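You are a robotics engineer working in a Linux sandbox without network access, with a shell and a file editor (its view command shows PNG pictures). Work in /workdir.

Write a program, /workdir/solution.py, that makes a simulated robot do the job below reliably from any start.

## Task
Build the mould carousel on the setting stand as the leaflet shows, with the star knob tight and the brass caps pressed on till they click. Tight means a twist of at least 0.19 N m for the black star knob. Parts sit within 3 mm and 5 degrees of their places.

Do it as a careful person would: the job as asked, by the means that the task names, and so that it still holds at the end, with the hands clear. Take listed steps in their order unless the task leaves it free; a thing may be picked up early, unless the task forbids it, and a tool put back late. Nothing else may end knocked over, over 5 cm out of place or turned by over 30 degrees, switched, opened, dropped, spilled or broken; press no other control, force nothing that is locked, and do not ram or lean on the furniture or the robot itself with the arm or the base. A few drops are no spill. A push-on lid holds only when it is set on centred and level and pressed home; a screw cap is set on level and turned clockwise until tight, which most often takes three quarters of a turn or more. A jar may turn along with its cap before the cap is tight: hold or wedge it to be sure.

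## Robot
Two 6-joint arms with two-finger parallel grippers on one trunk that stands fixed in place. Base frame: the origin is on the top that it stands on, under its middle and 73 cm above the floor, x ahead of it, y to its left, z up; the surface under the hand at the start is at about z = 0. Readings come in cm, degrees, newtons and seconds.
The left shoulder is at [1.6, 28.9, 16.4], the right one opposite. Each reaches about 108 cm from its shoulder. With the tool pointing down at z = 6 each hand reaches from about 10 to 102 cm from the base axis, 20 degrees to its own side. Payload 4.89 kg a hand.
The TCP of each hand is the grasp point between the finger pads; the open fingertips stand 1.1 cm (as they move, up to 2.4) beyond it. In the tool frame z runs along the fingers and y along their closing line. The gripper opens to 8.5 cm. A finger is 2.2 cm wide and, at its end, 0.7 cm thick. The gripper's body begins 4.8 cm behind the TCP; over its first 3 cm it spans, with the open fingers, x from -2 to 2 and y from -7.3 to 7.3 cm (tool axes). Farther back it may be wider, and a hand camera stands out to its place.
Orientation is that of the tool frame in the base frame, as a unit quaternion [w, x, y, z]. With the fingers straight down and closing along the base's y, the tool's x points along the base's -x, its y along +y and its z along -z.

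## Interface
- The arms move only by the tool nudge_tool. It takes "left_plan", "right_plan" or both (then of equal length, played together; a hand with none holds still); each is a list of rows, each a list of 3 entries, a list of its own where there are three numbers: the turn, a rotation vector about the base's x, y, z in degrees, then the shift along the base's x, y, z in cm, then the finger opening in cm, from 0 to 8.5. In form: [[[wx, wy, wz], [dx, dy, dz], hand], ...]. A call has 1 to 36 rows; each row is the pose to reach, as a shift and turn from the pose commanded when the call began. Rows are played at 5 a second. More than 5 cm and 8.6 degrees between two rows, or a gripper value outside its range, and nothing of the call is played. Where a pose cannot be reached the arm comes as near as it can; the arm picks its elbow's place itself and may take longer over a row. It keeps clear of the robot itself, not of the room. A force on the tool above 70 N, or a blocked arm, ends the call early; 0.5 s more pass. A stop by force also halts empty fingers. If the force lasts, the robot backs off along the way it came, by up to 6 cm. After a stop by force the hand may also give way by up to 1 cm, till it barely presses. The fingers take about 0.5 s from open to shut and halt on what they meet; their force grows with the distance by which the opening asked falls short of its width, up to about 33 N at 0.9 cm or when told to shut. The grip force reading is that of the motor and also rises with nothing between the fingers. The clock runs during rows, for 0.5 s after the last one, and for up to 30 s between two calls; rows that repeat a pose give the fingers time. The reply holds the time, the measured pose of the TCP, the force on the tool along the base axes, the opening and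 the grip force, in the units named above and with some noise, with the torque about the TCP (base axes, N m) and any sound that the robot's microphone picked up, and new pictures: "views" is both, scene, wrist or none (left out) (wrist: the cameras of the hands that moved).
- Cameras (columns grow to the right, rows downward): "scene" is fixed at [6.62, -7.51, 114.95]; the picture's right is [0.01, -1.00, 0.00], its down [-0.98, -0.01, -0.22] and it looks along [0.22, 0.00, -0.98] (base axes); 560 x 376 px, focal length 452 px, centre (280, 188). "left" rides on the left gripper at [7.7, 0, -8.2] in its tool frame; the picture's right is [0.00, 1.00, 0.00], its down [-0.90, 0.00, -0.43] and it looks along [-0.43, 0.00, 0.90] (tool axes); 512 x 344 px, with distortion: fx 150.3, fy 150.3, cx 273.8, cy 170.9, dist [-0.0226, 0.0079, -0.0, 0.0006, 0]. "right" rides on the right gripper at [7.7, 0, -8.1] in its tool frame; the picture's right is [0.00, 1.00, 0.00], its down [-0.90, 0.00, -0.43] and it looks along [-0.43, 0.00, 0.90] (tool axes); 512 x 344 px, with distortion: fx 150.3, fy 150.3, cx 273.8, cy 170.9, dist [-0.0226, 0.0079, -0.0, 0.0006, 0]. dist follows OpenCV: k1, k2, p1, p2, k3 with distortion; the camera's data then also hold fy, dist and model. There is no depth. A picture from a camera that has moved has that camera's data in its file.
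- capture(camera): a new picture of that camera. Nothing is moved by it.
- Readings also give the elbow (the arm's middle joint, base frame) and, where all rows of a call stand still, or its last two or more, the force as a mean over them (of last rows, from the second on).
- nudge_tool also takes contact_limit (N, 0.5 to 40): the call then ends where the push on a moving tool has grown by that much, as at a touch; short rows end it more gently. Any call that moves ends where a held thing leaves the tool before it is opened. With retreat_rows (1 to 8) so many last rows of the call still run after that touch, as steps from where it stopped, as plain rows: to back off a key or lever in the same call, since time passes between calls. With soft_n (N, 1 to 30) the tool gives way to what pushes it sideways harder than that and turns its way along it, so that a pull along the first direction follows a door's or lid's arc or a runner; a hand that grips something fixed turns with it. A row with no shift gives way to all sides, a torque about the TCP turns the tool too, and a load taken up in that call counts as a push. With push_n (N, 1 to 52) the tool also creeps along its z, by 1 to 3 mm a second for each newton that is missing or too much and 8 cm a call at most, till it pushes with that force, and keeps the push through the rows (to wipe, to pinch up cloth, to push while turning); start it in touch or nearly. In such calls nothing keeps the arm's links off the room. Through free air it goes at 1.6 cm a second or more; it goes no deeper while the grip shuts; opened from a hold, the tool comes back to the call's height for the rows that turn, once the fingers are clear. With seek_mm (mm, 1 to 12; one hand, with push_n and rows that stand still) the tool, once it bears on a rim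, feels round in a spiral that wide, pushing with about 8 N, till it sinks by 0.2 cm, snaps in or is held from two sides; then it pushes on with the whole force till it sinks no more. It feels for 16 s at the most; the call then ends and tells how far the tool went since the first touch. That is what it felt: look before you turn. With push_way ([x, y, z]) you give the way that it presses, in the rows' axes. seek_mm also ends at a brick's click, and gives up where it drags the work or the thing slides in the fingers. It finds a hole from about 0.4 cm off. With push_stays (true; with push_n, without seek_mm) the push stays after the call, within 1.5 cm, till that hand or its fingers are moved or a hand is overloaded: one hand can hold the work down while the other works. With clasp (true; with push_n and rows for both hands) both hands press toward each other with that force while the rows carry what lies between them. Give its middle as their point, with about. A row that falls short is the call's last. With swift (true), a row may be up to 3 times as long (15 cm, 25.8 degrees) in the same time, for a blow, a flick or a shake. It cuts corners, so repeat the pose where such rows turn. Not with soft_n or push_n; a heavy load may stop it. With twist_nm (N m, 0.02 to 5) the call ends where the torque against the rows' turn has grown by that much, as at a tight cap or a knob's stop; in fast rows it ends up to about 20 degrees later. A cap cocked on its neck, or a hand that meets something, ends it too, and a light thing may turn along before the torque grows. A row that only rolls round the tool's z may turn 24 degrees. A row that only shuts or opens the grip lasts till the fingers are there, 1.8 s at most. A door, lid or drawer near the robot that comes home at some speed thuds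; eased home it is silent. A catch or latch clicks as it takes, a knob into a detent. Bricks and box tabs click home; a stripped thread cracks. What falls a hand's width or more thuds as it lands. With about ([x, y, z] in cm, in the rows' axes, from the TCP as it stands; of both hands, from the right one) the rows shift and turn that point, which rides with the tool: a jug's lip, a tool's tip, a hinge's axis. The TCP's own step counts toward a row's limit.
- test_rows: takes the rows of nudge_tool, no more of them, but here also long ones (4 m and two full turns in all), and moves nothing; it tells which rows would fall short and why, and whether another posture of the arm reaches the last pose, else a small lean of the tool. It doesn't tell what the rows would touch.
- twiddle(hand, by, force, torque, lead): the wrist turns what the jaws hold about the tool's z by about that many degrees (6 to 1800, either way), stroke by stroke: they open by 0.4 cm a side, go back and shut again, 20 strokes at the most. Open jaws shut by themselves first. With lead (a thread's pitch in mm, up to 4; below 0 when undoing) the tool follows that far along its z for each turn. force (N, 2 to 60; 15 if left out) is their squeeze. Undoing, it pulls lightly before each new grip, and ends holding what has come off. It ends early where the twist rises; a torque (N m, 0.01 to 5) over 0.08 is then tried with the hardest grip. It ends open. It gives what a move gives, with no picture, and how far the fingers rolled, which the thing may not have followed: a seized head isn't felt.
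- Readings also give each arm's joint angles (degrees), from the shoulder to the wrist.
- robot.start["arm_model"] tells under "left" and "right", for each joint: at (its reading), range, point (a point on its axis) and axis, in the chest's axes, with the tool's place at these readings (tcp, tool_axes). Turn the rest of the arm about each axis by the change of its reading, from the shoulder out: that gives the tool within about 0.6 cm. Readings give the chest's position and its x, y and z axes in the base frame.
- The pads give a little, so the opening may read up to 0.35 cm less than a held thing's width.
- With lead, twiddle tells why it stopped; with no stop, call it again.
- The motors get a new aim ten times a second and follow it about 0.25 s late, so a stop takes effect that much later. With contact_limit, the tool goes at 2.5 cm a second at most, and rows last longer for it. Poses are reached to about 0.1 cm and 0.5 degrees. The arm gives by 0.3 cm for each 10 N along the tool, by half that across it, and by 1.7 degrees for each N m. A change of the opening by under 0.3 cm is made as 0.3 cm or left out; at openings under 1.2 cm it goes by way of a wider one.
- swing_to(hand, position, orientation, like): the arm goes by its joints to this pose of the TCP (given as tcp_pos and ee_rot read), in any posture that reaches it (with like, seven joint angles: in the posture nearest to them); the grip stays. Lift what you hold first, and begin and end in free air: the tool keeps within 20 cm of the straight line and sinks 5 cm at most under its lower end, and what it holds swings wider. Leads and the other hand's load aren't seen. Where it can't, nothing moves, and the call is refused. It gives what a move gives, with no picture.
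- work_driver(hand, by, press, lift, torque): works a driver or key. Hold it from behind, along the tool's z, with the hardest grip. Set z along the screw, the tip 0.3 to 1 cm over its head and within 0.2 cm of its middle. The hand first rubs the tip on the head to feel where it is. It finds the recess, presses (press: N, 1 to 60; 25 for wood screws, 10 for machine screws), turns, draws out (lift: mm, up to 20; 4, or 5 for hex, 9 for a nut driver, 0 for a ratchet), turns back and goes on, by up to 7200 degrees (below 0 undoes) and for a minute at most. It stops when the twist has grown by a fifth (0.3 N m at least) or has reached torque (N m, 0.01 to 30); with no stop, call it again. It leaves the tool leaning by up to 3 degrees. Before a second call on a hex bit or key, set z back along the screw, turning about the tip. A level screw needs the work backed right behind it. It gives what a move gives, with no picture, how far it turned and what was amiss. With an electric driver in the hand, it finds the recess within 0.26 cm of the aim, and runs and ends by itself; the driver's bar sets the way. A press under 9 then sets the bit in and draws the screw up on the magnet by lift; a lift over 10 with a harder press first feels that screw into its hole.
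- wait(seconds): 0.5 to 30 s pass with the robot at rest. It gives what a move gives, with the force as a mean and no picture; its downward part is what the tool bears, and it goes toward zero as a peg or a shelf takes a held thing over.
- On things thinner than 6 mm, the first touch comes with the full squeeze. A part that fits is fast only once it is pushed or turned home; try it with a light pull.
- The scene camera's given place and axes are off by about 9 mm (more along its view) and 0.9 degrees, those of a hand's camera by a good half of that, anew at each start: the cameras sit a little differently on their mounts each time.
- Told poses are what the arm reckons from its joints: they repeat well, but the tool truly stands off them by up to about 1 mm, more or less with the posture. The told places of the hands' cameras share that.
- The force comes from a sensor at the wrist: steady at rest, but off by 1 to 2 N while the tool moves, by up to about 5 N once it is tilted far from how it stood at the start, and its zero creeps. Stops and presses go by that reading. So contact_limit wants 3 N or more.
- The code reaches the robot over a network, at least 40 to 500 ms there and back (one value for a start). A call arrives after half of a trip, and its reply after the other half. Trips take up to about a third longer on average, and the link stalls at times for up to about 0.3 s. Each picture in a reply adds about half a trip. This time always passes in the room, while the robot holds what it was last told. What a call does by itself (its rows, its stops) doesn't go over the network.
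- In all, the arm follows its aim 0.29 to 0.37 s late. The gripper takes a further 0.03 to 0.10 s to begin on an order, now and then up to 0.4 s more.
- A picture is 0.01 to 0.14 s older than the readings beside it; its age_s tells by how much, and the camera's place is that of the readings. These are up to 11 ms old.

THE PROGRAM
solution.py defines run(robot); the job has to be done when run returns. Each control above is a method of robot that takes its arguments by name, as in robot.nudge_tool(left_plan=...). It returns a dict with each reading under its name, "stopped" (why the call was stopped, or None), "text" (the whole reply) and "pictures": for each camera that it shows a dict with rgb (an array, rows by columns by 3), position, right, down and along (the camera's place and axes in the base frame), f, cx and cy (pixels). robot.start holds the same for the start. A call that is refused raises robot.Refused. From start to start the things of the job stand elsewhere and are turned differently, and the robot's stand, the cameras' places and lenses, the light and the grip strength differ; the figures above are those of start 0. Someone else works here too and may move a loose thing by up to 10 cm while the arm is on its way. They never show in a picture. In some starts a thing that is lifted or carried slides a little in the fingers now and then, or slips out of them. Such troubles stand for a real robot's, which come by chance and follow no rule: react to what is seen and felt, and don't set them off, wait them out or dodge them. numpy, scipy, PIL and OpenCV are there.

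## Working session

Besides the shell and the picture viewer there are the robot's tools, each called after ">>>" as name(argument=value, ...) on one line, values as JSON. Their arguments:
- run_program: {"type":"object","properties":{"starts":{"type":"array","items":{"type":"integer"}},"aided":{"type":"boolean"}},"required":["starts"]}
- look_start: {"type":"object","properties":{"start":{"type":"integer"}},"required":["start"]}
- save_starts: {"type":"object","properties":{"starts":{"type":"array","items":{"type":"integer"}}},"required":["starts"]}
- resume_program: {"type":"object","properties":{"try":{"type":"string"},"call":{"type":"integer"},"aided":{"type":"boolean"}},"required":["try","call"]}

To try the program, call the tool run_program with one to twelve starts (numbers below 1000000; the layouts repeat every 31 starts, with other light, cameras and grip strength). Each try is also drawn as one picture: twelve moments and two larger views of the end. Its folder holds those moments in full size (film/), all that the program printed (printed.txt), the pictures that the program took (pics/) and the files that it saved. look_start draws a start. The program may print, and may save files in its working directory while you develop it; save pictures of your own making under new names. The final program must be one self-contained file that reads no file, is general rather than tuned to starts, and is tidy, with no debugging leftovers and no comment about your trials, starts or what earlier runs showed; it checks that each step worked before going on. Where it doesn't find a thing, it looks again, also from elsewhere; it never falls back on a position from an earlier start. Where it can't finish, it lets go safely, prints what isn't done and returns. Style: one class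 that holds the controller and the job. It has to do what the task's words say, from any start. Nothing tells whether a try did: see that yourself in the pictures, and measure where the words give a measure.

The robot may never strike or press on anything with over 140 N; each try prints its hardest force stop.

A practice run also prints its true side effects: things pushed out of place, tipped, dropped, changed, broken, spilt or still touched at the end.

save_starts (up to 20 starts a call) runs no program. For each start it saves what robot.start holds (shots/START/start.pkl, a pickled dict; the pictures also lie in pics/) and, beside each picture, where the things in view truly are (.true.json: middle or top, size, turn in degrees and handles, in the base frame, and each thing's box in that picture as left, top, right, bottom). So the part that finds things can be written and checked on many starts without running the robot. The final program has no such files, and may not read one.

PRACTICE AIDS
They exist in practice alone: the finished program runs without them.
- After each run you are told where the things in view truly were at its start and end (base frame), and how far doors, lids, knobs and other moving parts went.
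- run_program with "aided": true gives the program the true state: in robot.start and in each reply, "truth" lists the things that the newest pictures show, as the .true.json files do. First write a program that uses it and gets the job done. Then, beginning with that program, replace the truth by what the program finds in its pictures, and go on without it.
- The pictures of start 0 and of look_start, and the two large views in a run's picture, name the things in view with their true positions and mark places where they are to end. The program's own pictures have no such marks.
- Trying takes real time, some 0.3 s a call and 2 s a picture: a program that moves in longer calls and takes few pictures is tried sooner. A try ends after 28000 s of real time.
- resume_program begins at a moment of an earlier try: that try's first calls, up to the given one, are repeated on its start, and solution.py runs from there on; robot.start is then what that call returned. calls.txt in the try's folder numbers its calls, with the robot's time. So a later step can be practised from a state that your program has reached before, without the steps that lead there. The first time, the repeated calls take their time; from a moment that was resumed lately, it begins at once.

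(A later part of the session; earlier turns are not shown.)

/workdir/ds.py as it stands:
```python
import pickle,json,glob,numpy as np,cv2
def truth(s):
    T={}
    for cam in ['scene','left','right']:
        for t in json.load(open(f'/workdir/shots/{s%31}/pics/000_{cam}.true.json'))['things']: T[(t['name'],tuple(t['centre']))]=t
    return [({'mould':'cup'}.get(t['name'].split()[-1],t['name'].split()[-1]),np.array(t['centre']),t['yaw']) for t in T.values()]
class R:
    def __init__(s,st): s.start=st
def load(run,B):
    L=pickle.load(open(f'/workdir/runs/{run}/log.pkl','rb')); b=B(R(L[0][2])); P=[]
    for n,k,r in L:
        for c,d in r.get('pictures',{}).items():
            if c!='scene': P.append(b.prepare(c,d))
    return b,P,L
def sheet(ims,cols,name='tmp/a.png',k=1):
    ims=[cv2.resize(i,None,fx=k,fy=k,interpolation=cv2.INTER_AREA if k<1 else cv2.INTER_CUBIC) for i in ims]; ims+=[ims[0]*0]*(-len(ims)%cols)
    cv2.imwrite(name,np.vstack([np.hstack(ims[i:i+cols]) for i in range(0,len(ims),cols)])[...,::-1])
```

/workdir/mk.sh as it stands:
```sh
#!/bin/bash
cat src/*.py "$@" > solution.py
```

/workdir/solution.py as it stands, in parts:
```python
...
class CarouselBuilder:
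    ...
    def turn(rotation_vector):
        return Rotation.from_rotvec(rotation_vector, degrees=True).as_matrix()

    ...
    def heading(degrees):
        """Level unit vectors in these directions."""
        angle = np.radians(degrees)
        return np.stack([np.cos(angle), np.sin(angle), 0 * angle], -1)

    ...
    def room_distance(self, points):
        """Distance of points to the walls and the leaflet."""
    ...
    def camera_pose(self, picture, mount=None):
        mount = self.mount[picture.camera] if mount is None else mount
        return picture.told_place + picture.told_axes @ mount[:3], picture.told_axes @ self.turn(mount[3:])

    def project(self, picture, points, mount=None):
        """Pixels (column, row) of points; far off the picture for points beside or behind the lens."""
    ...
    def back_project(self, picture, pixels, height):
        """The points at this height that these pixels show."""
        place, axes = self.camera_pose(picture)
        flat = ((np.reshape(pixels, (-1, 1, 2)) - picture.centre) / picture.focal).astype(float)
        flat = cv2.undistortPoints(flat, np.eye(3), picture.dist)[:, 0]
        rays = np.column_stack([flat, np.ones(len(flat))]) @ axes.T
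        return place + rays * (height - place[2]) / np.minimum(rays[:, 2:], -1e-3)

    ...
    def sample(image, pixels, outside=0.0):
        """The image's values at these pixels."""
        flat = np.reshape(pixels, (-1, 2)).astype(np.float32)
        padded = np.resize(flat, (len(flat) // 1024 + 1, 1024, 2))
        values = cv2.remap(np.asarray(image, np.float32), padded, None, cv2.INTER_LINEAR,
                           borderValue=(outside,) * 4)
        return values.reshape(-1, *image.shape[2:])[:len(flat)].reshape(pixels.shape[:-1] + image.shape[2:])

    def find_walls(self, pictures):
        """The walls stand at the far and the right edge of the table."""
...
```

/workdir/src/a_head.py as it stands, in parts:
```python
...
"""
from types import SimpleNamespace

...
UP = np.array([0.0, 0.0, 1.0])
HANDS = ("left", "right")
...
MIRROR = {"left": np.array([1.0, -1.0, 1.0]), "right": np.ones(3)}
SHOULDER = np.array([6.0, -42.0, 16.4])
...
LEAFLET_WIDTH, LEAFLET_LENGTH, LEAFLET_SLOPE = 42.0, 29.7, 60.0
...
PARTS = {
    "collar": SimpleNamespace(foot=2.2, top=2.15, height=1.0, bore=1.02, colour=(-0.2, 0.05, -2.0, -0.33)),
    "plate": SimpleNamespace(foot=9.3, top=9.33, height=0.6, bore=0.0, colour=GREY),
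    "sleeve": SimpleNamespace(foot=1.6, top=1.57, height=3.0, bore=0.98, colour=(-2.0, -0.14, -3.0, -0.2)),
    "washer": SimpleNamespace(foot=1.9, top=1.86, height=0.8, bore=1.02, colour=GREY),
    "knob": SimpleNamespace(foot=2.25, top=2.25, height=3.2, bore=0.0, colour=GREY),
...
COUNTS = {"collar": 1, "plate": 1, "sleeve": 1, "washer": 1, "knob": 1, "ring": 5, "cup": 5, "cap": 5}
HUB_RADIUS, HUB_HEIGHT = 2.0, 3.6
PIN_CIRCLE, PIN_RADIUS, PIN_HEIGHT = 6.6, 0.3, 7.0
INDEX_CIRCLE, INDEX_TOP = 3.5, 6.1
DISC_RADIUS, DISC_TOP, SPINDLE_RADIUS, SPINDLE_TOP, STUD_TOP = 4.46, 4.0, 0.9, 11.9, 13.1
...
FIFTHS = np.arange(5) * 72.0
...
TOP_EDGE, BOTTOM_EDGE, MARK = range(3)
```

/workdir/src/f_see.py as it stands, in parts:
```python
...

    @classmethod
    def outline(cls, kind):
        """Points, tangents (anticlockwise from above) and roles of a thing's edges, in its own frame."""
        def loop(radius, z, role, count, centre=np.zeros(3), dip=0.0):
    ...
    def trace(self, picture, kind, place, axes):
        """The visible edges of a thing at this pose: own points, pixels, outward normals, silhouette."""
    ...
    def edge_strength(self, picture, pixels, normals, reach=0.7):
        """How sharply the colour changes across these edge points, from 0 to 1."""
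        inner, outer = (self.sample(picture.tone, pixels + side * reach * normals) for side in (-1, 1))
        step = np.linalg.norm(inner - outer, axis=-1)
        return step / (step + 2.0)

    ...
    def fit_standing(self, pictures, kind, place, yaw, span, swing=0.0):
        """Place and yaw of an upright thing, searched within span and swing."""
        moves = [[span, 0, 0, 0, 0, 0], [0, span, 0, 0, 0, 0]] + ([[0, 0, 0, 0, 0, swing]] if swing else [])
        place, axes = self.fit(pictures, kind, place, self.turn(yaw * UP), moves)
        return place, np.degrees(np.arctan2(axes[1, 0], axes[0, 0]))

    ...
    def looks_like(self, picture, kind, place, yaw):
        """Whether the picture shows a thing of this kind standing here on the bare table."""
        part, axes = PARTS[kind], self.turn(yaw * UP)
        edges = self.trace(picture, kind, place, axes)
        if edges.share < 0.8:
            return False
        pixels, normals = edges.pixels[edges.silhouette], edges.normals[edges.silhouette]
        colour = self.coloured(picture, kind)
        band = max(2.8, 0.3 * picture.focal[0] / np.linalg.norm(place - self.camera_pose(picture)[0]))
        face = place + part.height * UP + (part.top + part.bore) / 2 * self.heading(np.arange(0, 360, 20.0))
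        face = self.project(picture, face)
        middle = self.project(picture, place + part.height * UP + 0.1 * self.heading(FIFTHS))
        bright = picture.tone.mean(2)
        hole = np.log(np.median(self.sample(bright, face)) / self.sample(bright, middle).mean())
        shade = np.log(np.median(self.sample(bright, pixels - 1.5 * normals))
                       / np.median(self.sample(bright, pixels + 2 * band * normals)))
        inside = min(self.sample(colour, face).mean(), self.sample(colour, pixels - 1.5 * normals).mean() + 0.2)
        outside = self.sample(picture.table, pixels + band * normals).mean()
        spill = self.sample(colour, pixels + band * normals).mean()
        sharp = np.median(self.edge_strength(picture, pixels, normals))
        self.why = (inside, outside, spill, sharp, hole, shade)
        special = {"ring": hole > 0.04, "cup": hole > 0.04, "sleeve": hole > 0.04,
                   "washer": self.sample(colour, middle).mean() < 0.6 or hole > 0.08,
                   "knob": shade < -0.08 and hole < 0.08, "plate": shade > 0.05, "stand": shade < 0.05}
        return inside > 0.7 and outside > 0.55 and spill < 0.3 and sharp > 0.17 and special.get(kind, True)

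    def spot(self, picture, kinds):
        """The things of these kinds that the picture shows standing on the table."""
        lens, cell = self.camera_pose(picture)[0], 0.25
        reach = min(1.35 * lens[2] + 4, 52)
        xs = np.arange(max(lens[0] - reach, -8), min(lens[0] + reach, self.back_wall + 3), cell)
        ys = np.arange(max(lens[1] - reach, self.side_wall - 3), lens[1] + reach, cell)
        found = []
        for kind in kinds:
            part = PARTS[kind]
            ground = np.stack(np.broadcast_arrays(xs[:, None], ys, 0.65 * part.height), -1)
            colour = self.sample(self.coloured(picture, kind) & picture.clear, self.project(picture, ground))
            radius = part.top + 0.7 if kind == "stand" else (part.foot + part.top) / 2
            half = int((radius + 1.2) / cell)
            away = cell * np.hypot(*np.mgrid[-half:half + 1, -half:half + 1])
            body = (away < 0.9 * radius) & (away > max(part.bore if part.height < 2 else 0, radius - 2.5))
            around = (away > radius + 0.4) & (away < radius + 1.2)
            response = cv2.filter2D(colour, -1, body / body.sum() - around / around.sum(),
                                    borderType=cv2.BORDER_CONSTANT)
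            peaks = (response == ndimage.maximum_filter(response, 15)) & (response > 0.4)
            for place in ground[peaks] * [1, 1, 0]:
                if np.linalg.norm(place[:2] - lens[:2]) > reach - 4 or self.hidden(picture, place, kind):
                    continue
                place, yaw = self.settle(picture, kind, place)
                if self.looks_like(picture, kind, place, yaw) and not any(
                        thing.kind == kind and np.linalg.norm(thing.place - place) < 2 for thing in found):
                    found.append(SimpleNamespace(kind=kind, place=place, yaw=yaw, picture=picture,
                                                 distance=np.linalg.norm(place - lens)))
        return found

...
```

```bash
cd /workdir && python - <<'E'
import re
s=open('src/f_see.py').read()
a=s.index("        middle = self.project(picture, place + part.height * UP + 0.1"); z=s.index("    def spot(")
s=s[:a]+'''        middle = self.project(picture, place + part.height * UP + 0.1 * self.heading(FIFTHS))
        bright = picture.tone.mean(2)
        hole = np.log(np.median(self.sample(bright, face)) / self.sample(bright, middle).mean())
        shade = np.log(np.median(self.sample(bright, pixels - 1.5 * normals))
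                       / np.median(self.sample(bright, pixels + 2 * band * normals)))
        if not (self.sample(colour, face).mean() > 0.7
                and self.sample(colour, pixels - 1.5 * normals).mean() > 0.5
                and self.sample(picture.table, pixels + band * normals).mean() > 0.55
                and self.sample(colour, pixels + band * normals).mean() < 0.3
                and np.median(self.edge_strength(picture, pixels, normals)) > 0.17):
            return False
        if kind == "knob":
            lobed = self.match(picture, kind, place, axes, TOP_EDGE) - self.match(
                picture, kind, place, self.turn((yaw + 30) * UP), TOP_EDGE)
            return shade < -0.08 and hole < 0.08 and lobed > 0.075
        if part.bore:
            dark = hole > 0.04 or kind == "collar" or self.sample(colour, middle).mean() < 0.6
            return dark and self.match(picture, kind, place, axes, MARK) > 0.2
        return {"plate": shade > 0.05, "stand": shade < 0.05}.get(kind, True)

    def match(self, picture, kind, place, axes, role):
        """The mean strength of the picture's edges under these edges of a thing."""
        edges = self.trace(picture, kind, place, axes)
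        strength = self.edge_strength(picture, edges.pixels, edges.normals)[edges.roles == role]
        return strength.mean() if len(strength) else 0.0

'''+s[z:]
s=s.replace('''    @classmethod
    def outline(''','''    @classmethod
    @cache
    def outline(''')
s=s.replace('''    def spot(self, picture, kinds):
        """The things of these kinds that the picture shows standing on the table."""
        lens, cell = self.camera_pose(picture)[0], 0.25
        reach = min(1.35 * lens[2] + 4, 52)''','''    def spot(self, picture, kinds):
        """The things of these kinds that the picture shows standing on the table."""
        lens, cell = self.camera_pose(picture)[0], 0.25
        reach = min(1.2 * lens[2] + 10, 50)''')
open('src/f_see.py','w').write(s)
s=open('src/a_head.py').read()
s=s.replace("from types import","from functools import cache\nfrom types import")
open('src/a_head.py','w').write(s)
E
cat > src/g_world.py <<'E'

    # ------------------------------------------------------------------ what stands where

    @staticmethod
    def group(sightings, within):
        """Sorts sightings into lists that each show one thing, the nearest sighting first."""
        groups = []
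        for sighting in sorted(sightings, key=lambda one: one.distance):
            for group in groups:
                if group[0].kind == sighting.kind and np.linalg.norm(group[0].place - sighting.place) < within:
                    group.append(sighting)
                    break
            else:
                groups.append([sighting])
        return groups

    def calibrate(self, sightings):
        """Finds how the cameras sit on their mounts, from the same parts seen in many pictures."""
        def top(sighting):
            return sighting.place + PARTS[sighting.kind].height * UP

        for within in (2.6, 1.2, 0.6):
            pixels = {id(one): self.project(one.picture, top(one)) for one in sightings}
            groups = [group for group in self.group(sightings, within) if len(group) > 2 and PARTS[group[0].kind].bore]
            tops = np.array([top(group[0]) for group in groups]).reshape(-1, 3)
            seen = {}
            for index, group in enumerate(groups):
                for one in group:
                    seen.setdefault(id(one.picture), (one.picture, [], []))
                    seen[id(one.picture)][1].append(index)
                    seen[id(one.picture)][2].append(pixels[id(one)])

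            def misfit(values):
                mounts = dict(zip(HANDS, values[:12].reshape(2, 6)))
                points = np.column_stack([values[12:].reshape(-1, 2), tops[:, 2]])
                return np.concatenate([0.3 * values[:12]] + [
                    (self.project(picture, points[indices], mounts[picture.camera]) - found).ravel()
                    for picture, indices, found in seen.values()])

            first = np.concatenate([self.mount[hand] for hand in HANDS] + [tops[:, :2].ravel()])
            values = least_squares(misfit, first, loss="cauchy", f_scale=within / 3, max_nfev=40).x
            self.mount.update(zip(HANDS, values[:12].reshape(2, 6)))
            for one in sightings:
                place = self.back_project(one.picture, pixels[id(one)], PARTS[one.kind].height)[0] * [1, 1, 0]
                one.place = self.fit_standing([one.picture], one.kind, place, one.yaw, 0.25)[0]

    def find_leaflet(self, pictures):
        """Place and yaw of the leaflet that leans behind the stand, or None."""
        slope = np.radians(LEAFLET_SLOPE)
        rise = np.array([np.cos(slope), 0, np.sin(slope)])
        half = LEAFLET_WIDTH / 2
        rim = np.array([[0, y, 0] for y in np.linspace(-half + 1, half - 1, 12)]
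                       + [length * rise + [0, y, 0] for y in (-half, half) for length in np.arange(2, 24, 4)])
        inward = np.array([rise] * 12 + [[0, 1, 0]] * 6 + [[0, -1, 0]] * 6)
        x, y, yaw = (v.ravel() for v in np.meshgrid(
            np.arange(6, 30, 1.0), np.arange(-16, 17, 1.0), np.arange(-15, 16, 3.0)))
        places, frames = self.stand.place + np.column_stack([x, y, 0 * x]), self.turn(yaw[:, None] * UP)
        score = 0.0
        for picture in pictures:
            paper = ~picture.table & picture.clear & (picture.tone.mean(2) > np.median(picture.tone))
            inner, outer = (self.project(picture, places[:, None] + (rim + side * inward) @ frames.transpose(0, 2, 1))
                            for side in (1.0, -1.0))
            score += (self.sample(paper, inner) * self.sample(picture.table, outer)).sum(1)
        if score.max() < 20:
            return None
        place, yaw = self.fit_standing(pictures, "leaflet", places[score.argmax()], yaw[score.argmax()], 1.0, 3.0)
        return SimpleNamespace(place=place, yaw=yaw)

    def carve(self, picture):
        """Strikes out the space through which the picture shows the bare table."""
        points = self.unseen_origin + np.argwhere(self.unseen)
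        bare = ndimage.binary_closing(picture.table, np.ones((2, 2))) & picture.clear
        gap = self.sample(ndimage.distance_transform_edt(bare), self.project(picture, points))
        spread = picture.focal[0] / np.linalg.norm(points - self.camera_pose(picture)[0], axis=1)
        self.unseen[self.unseen] = gap < 1 + 0.45 * spread

    def map_clutter(self):
        """Whatever may stand on the table and is neither a part nor the stand, the leaflet or the robot."""
        points = self.unseen_origin + np.argwhere(np.logical_and.accumulate(self.unseen, axis=2))
        known = [(*SHOULDER[:2] * MIRROR[hand][:2], 15) for hand in HANDS] + [(0, 0, 11)]
        known += [(*thing.place[:2], PARTS[thing.kind].foot + 1.8) for thing in self.loose + [self.stand]]
        keep = self.room_distance(points) > 2.5
        for x, y, radius in known:
            keep &= np.hypot(points[:, 0] - x, points[:, 1] - y) > radius
        self.clutter_points = points[keep]
        self.clutter = cKDTree(np.vstack([points[keep], -99 * UP]))

    def posts(self, ignore=()):
        """Upright cylinders (x, y, radius, top) that cover the stand and the parts."""
        x, y, _ = self.stand.place
        posts = [(x, y, PARTS["stand"].foot, PARTS["stand"].height), (x, y, DISC_RADIUS, DISC_TOP),
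                 (x, y, SPINDLE_RADIUS, SPINDLE_TOP), (x, y, 0.4, STUD_TOP),
                 (*(self.stand.place + INDEX_CIRCLE * self.heading(self.stand.index))[:2], 0.25, INDEX_TOP)]
        for thing in self.loose + self.fitted:
            if any(thing is other for other in ignore):
                continue
            part, (x, y, z) = PARTS[thing.kind], thing.place
            posts.append((x, y, part.foot, z + part.height * (0.5 if thing.kind == "cup" else 1)))
            if thing.kind == "cup":
                posts.append((x, y, (part.foot + part.top) / 2, z + part.height))
            if thing.kind == "plate":
                posts.append((x, y, HUB_RADIUS, z + HUB_HEIGHT))
                posts += [(*pin[:2], PIN_RADIUS, z + PIN_HEIGHT) for pin in self.pins(thing)]
        return posts

    def pins(self, plate):
        return plate.place + PIN_CIRCLE * self.heading(plate.yaw + FIFTHS)

    def notice(self, picture, kinds=tuple(COUNTS)):
        """Brings the list of loose parts up to date with a picture; gives the parts that it shows."""
        shown = []
        for sighting in self.spot(picture, kinds):
            near = [thing for thing in self.loose if thing.kind == sighting.kind
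                    and np.linalg.norm(thing.place - sighting.place) < PARTS[thing.kind].foot]
            thing = near[0] if near else SimpleNamespace(kind=sighting.kind, votes=0, distance=99.0)
            if not near:
                self.loose.append(thing)
            if (sighting.distance < max(thing.distance, 22)
                    or np.linalg.norm(thing.place - sighting.place) > 0.025 * sighting.distance):
                thing.place, thing.yaw, thing.distance = sighting.place, sighting.yaw, sighting.distance
            thing.votes += 1
            shown.append(thing)
        self.loose = [thing for thing in self.loose
                      if any(thing is other for other in shown) or not self.gone(picture, thing)]
        return shown

    def gone(self, picture, thing):
        """Whether the picture shows bare table where this part stood."""
        part = PARTS[thing.kind]
        face = thing.place + part.height * UP + (part.top + part.bore) / 2 * self.heading(np.arange(0, 360, 20.0))
        return self.sample(picture.table & picture.clear, self.project(picture, face)).mean() > 0.6

    def find_index_pin(self, pictures):
        """The direction from the spindle to the red pin, which stands square to the stand's foot."""
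        angles = self.stand.yaw + np.arange(0, 360, 45.0)
        points = (self.stand.place + INDEX_CIRCLE * self.heading(angles)[:, None]
                  + np.linspace(DISC_TOP + 0.4, INDEX_TOP - 0.2, 5)[:, None] * UP)
        redness = sum(self.sample(-(picture.green + picture.blue / 2) * picture.clear,
                                  self.project(picture, points)).mean(1) for picture in pictures)
        self.redness = redness
        return angles[redness.argmax()]
E
cat > t_world.py <<'E'
from ds import *
import solution as S, sys, time
from types import SimpleNamespace as NS
np.set_printoptions(precision=2,suppress=True,linewidth=200)
B=S.CarouselBuilder; ims=[]
for s in map(int,sys.argv[1:]):
    b,P,L=load(f'005_start{s}',B); b.find_walls(P[:2]); t=time.time()
    F=[f for p in P[2:] for f in b.spot(p,S.PARTS)]; t1=time.time(); b.calibrate(F)
    print(s,'t',round(t1-t),round(time.time()-t1),b.mount['left'],b.mount['right'])
    G=b.group(F,1.5); T=truth(s); E=[]
    for g in G:
        m=np.median([f.place for f in g],0); tr=[t[1] for t in T if t[0]==g[0].kind and np.linalg.norm(t[1][:2]-m[:2])<2]
        if tr: E.append((m-tr[0])[:2])
    print(' '.join(f"{g[0].kind[:3]}{len(g)}:{np.std([f.place for f in g],0).max():.2f}" for g in G)); print('err',np.mean(E,0),np.std(E,0))
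    st=max((g for g in G if g[0].kind=='stand'),key=len)
    b.loose=[NS(kind=g[0].kind,place=np.median([f.place for f in g],0),yaw=g[0].yaw) for g in G if g[0].kind!='stand' and len(g)>1]
    for h in S.HANDS:
        pl,y=b.fit_standing([p for p in P[12:] if p.camera==h],'stand',st[0].place,st[0].yaw,.4,3); print(h,pl,round(y,2),end=' ')
    b.stand=NS(kind='stand',place=pl,yaw=y); b.stand.index=b.find_index_pin(P[12:]); print(b.stand.index%360,b.redness)
    b.find_walls(P); t=time.time(); b.leaflet=b.find_leaflet(P[2:12]); print(b.back_wall,b.side_wall,b.leaflet,round(time.time()-t))
    b.unseen_origin=np.array([-5,b.side_wall+1,.6]); b.unseen=np.ones((int(b.back_wall+5),int(80-b.side_wall),27),bool)
    for p in P: b.carve(p)
    b.map_clutter(); H=np.zeros((80,180,3),np.uint8)
    for q in b.clutter_points: H[int(74.5-q[0]),int(82-q[1])]=(min(255,60+q[2]*12),max(0,200-q[2]*8),0)
    H=cv2.resize(H,None,fx=4,fy=4,interpolation=0)
    for th in b.loose+[b.stand]: cv2.circle(H,(int((82-th.place[1])*4),int((74.5-th.place[0])*4)),int(4*S.PARTS[th.kind].foot),(255,255,255))
    im=P[7].rgb.copy()
    for u in b.trace(P[7],'leaflet',b.leaflet.place,b.turn(b.leaflet.yaw*S.UP)).pixels: im[int(u[1]),int(u[0])]=(255,0,255)
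    im2=P[4].rgb.copy()
    for u in b.trace(P[4],'leaflet',b.leaflet.place,b.turn(b.leaflet.yaw*S.UP)).pixels: im2[int(u[1]),int(u[0])]=(255,0,255)
    ims.append(np.hstack([H,im[:320],im2[:320,150:]]))
sheet(ims,1)
E
./mk.sh && python t_world.py 2 13 17 20
```

```text
2 t 30 3 [-0.18  0.21 -0.42 -0.05  0.15  0.2 ] [ 0.02  0.13 -0.33 -0.12  0.08  0.23]
cap12:0.08 kno9:0.09 cap12:0.09 sta12:0.10 col13:0.05 cup10:0.03 was11:0.06 cap12:0.11 rin12:0.04 rin13:0.04 pla7:0.03 rin11:0.03 cup6:0.06 sle6:0.04 cup7:0.06 cup5:0.03 rin6:0.06 cap4:0.14 rin5:0.03 cup5:0.02 cap1:0.00 cap4:0.12 cap1:0.00 cap1:0.00
err [0.04 0.06] [0.06 0.04]
left [35.74 -0.92  0.  ] -0.2 right [35.71 -0.94  0.  ] -0.12 179.87596875 [0.79 0.86 0.91 0.88 3.92 0.86 0.82 0.79]
74.25 -53.75 namespace(place=array([53.54, -0.98,  0.  ]), yaw=np.float64(0.12242343750000001)) 1
13 t 31 4 [ 0.1  -0.73 -0.73 -0.05 -0.07  0.2 ] [0.14 0.04 0.32 0.59 0.2  0.01]
sta13:0.08 was13:0.08 cup13:0.07 kno10:0.10 cap11:0.10 cup11:0.06 cap9:0.12 cap10:0.09 cap9:0.09 rin12:0.08 was1:0.00 rin8:0.06 cup7:0.02 rin6:0.05 sle3:0.03 col8:0.06 cap8:0.09 pla3:0.04 cup4:0.04 cup5:0.05 rin6:0.05 rin3:0.02 cap1:0.00 cap1:0.00
err [-0.01  0.01] [0.09 0.06]
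left [ 30.75 -15.94   0.  ] 0.01 right [ 30.6  -16.01   0.  ] -0.05 179.946515625 [0.75 0.78 0.83 0.7  3.99 0.63 0.74 0.72]
69.25 -69.0 namespace(place=array([ 46.58, -18.04,   0.  ]), yaw=np.float64(2.656879687500001)) 1
17 t 29 3 [-0.35 -0.03 -1.08 -0.13 -0.33  0.52] [-0.21 -0.07 -0.01 -0.37  0.61  0.48]
cap13:0.17 sle11:0.11 cup11:0.05 sta10:0.13 rin12:0.08 kno10:0.11 rin13:0.06 rin13:0.07 cap10:0.10 cap7:0.16 pla6:0.09 rin8:0.05 cup10:0.07 col6:0.10 rin6:0.10 cup5:0.04 cup3:0.07 cup4:0.04 cap4:0.07 cap1:0.00 cap4:0.06 was2:0.01 cap1:0.00 cap1:0.00
err [ 0.   -0.07] [0.06 0.06]
left [35.71 -0.95  0.  ] -0.16 right [35.67 -1.07  0.  ] 0.06 180.0625078125 [0.72 0.86 0.87 0.84 3.78 0.79 0.83 0.76]
74.25 -54.0 namespace(place=array([51.65,  1.53,  0.  ]), yaw=np.float64(3.500362500000001)) 1
20 t 32 4 [-0.41  0.09 -0.25  0.28  0.76 -0.22] [ 0.2   0.19  1.2  -0.03 -0.09 -0.57]
cap13:0.10 cap13:0.11 cap13:0.13 sta13:0.09 cap13:0.11 cup8:0.08 rin13:0.10 kno11:0.12 cup10:0.07 cup7:0.06 rin10:0.08 was10:0.10 pla7:0.07 sle9:0.13 cup4:0.05 rin8:0.11 cap5:0.05 cup5:0.03 rin3:0.06 rin4:0.03 cap1:0.00 col3:0.06 cap1:0.00 cap1:0.00
err [ 0.06 -0.05] [0.15 0.05]
left [ 35.59 -41.01   0.  ] 0.32 right [ 35.83 -41.04   0.  ] 0.31 180.3140859375 [0.69 0.83 0.88 0.87 4.07 0.8  0.79 0.75]
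74.25 -93.75 namespace(place=array([ 53.74, -47.28,   0.  ]), yaw=np.float64(0.10312968750000001)) 1
```

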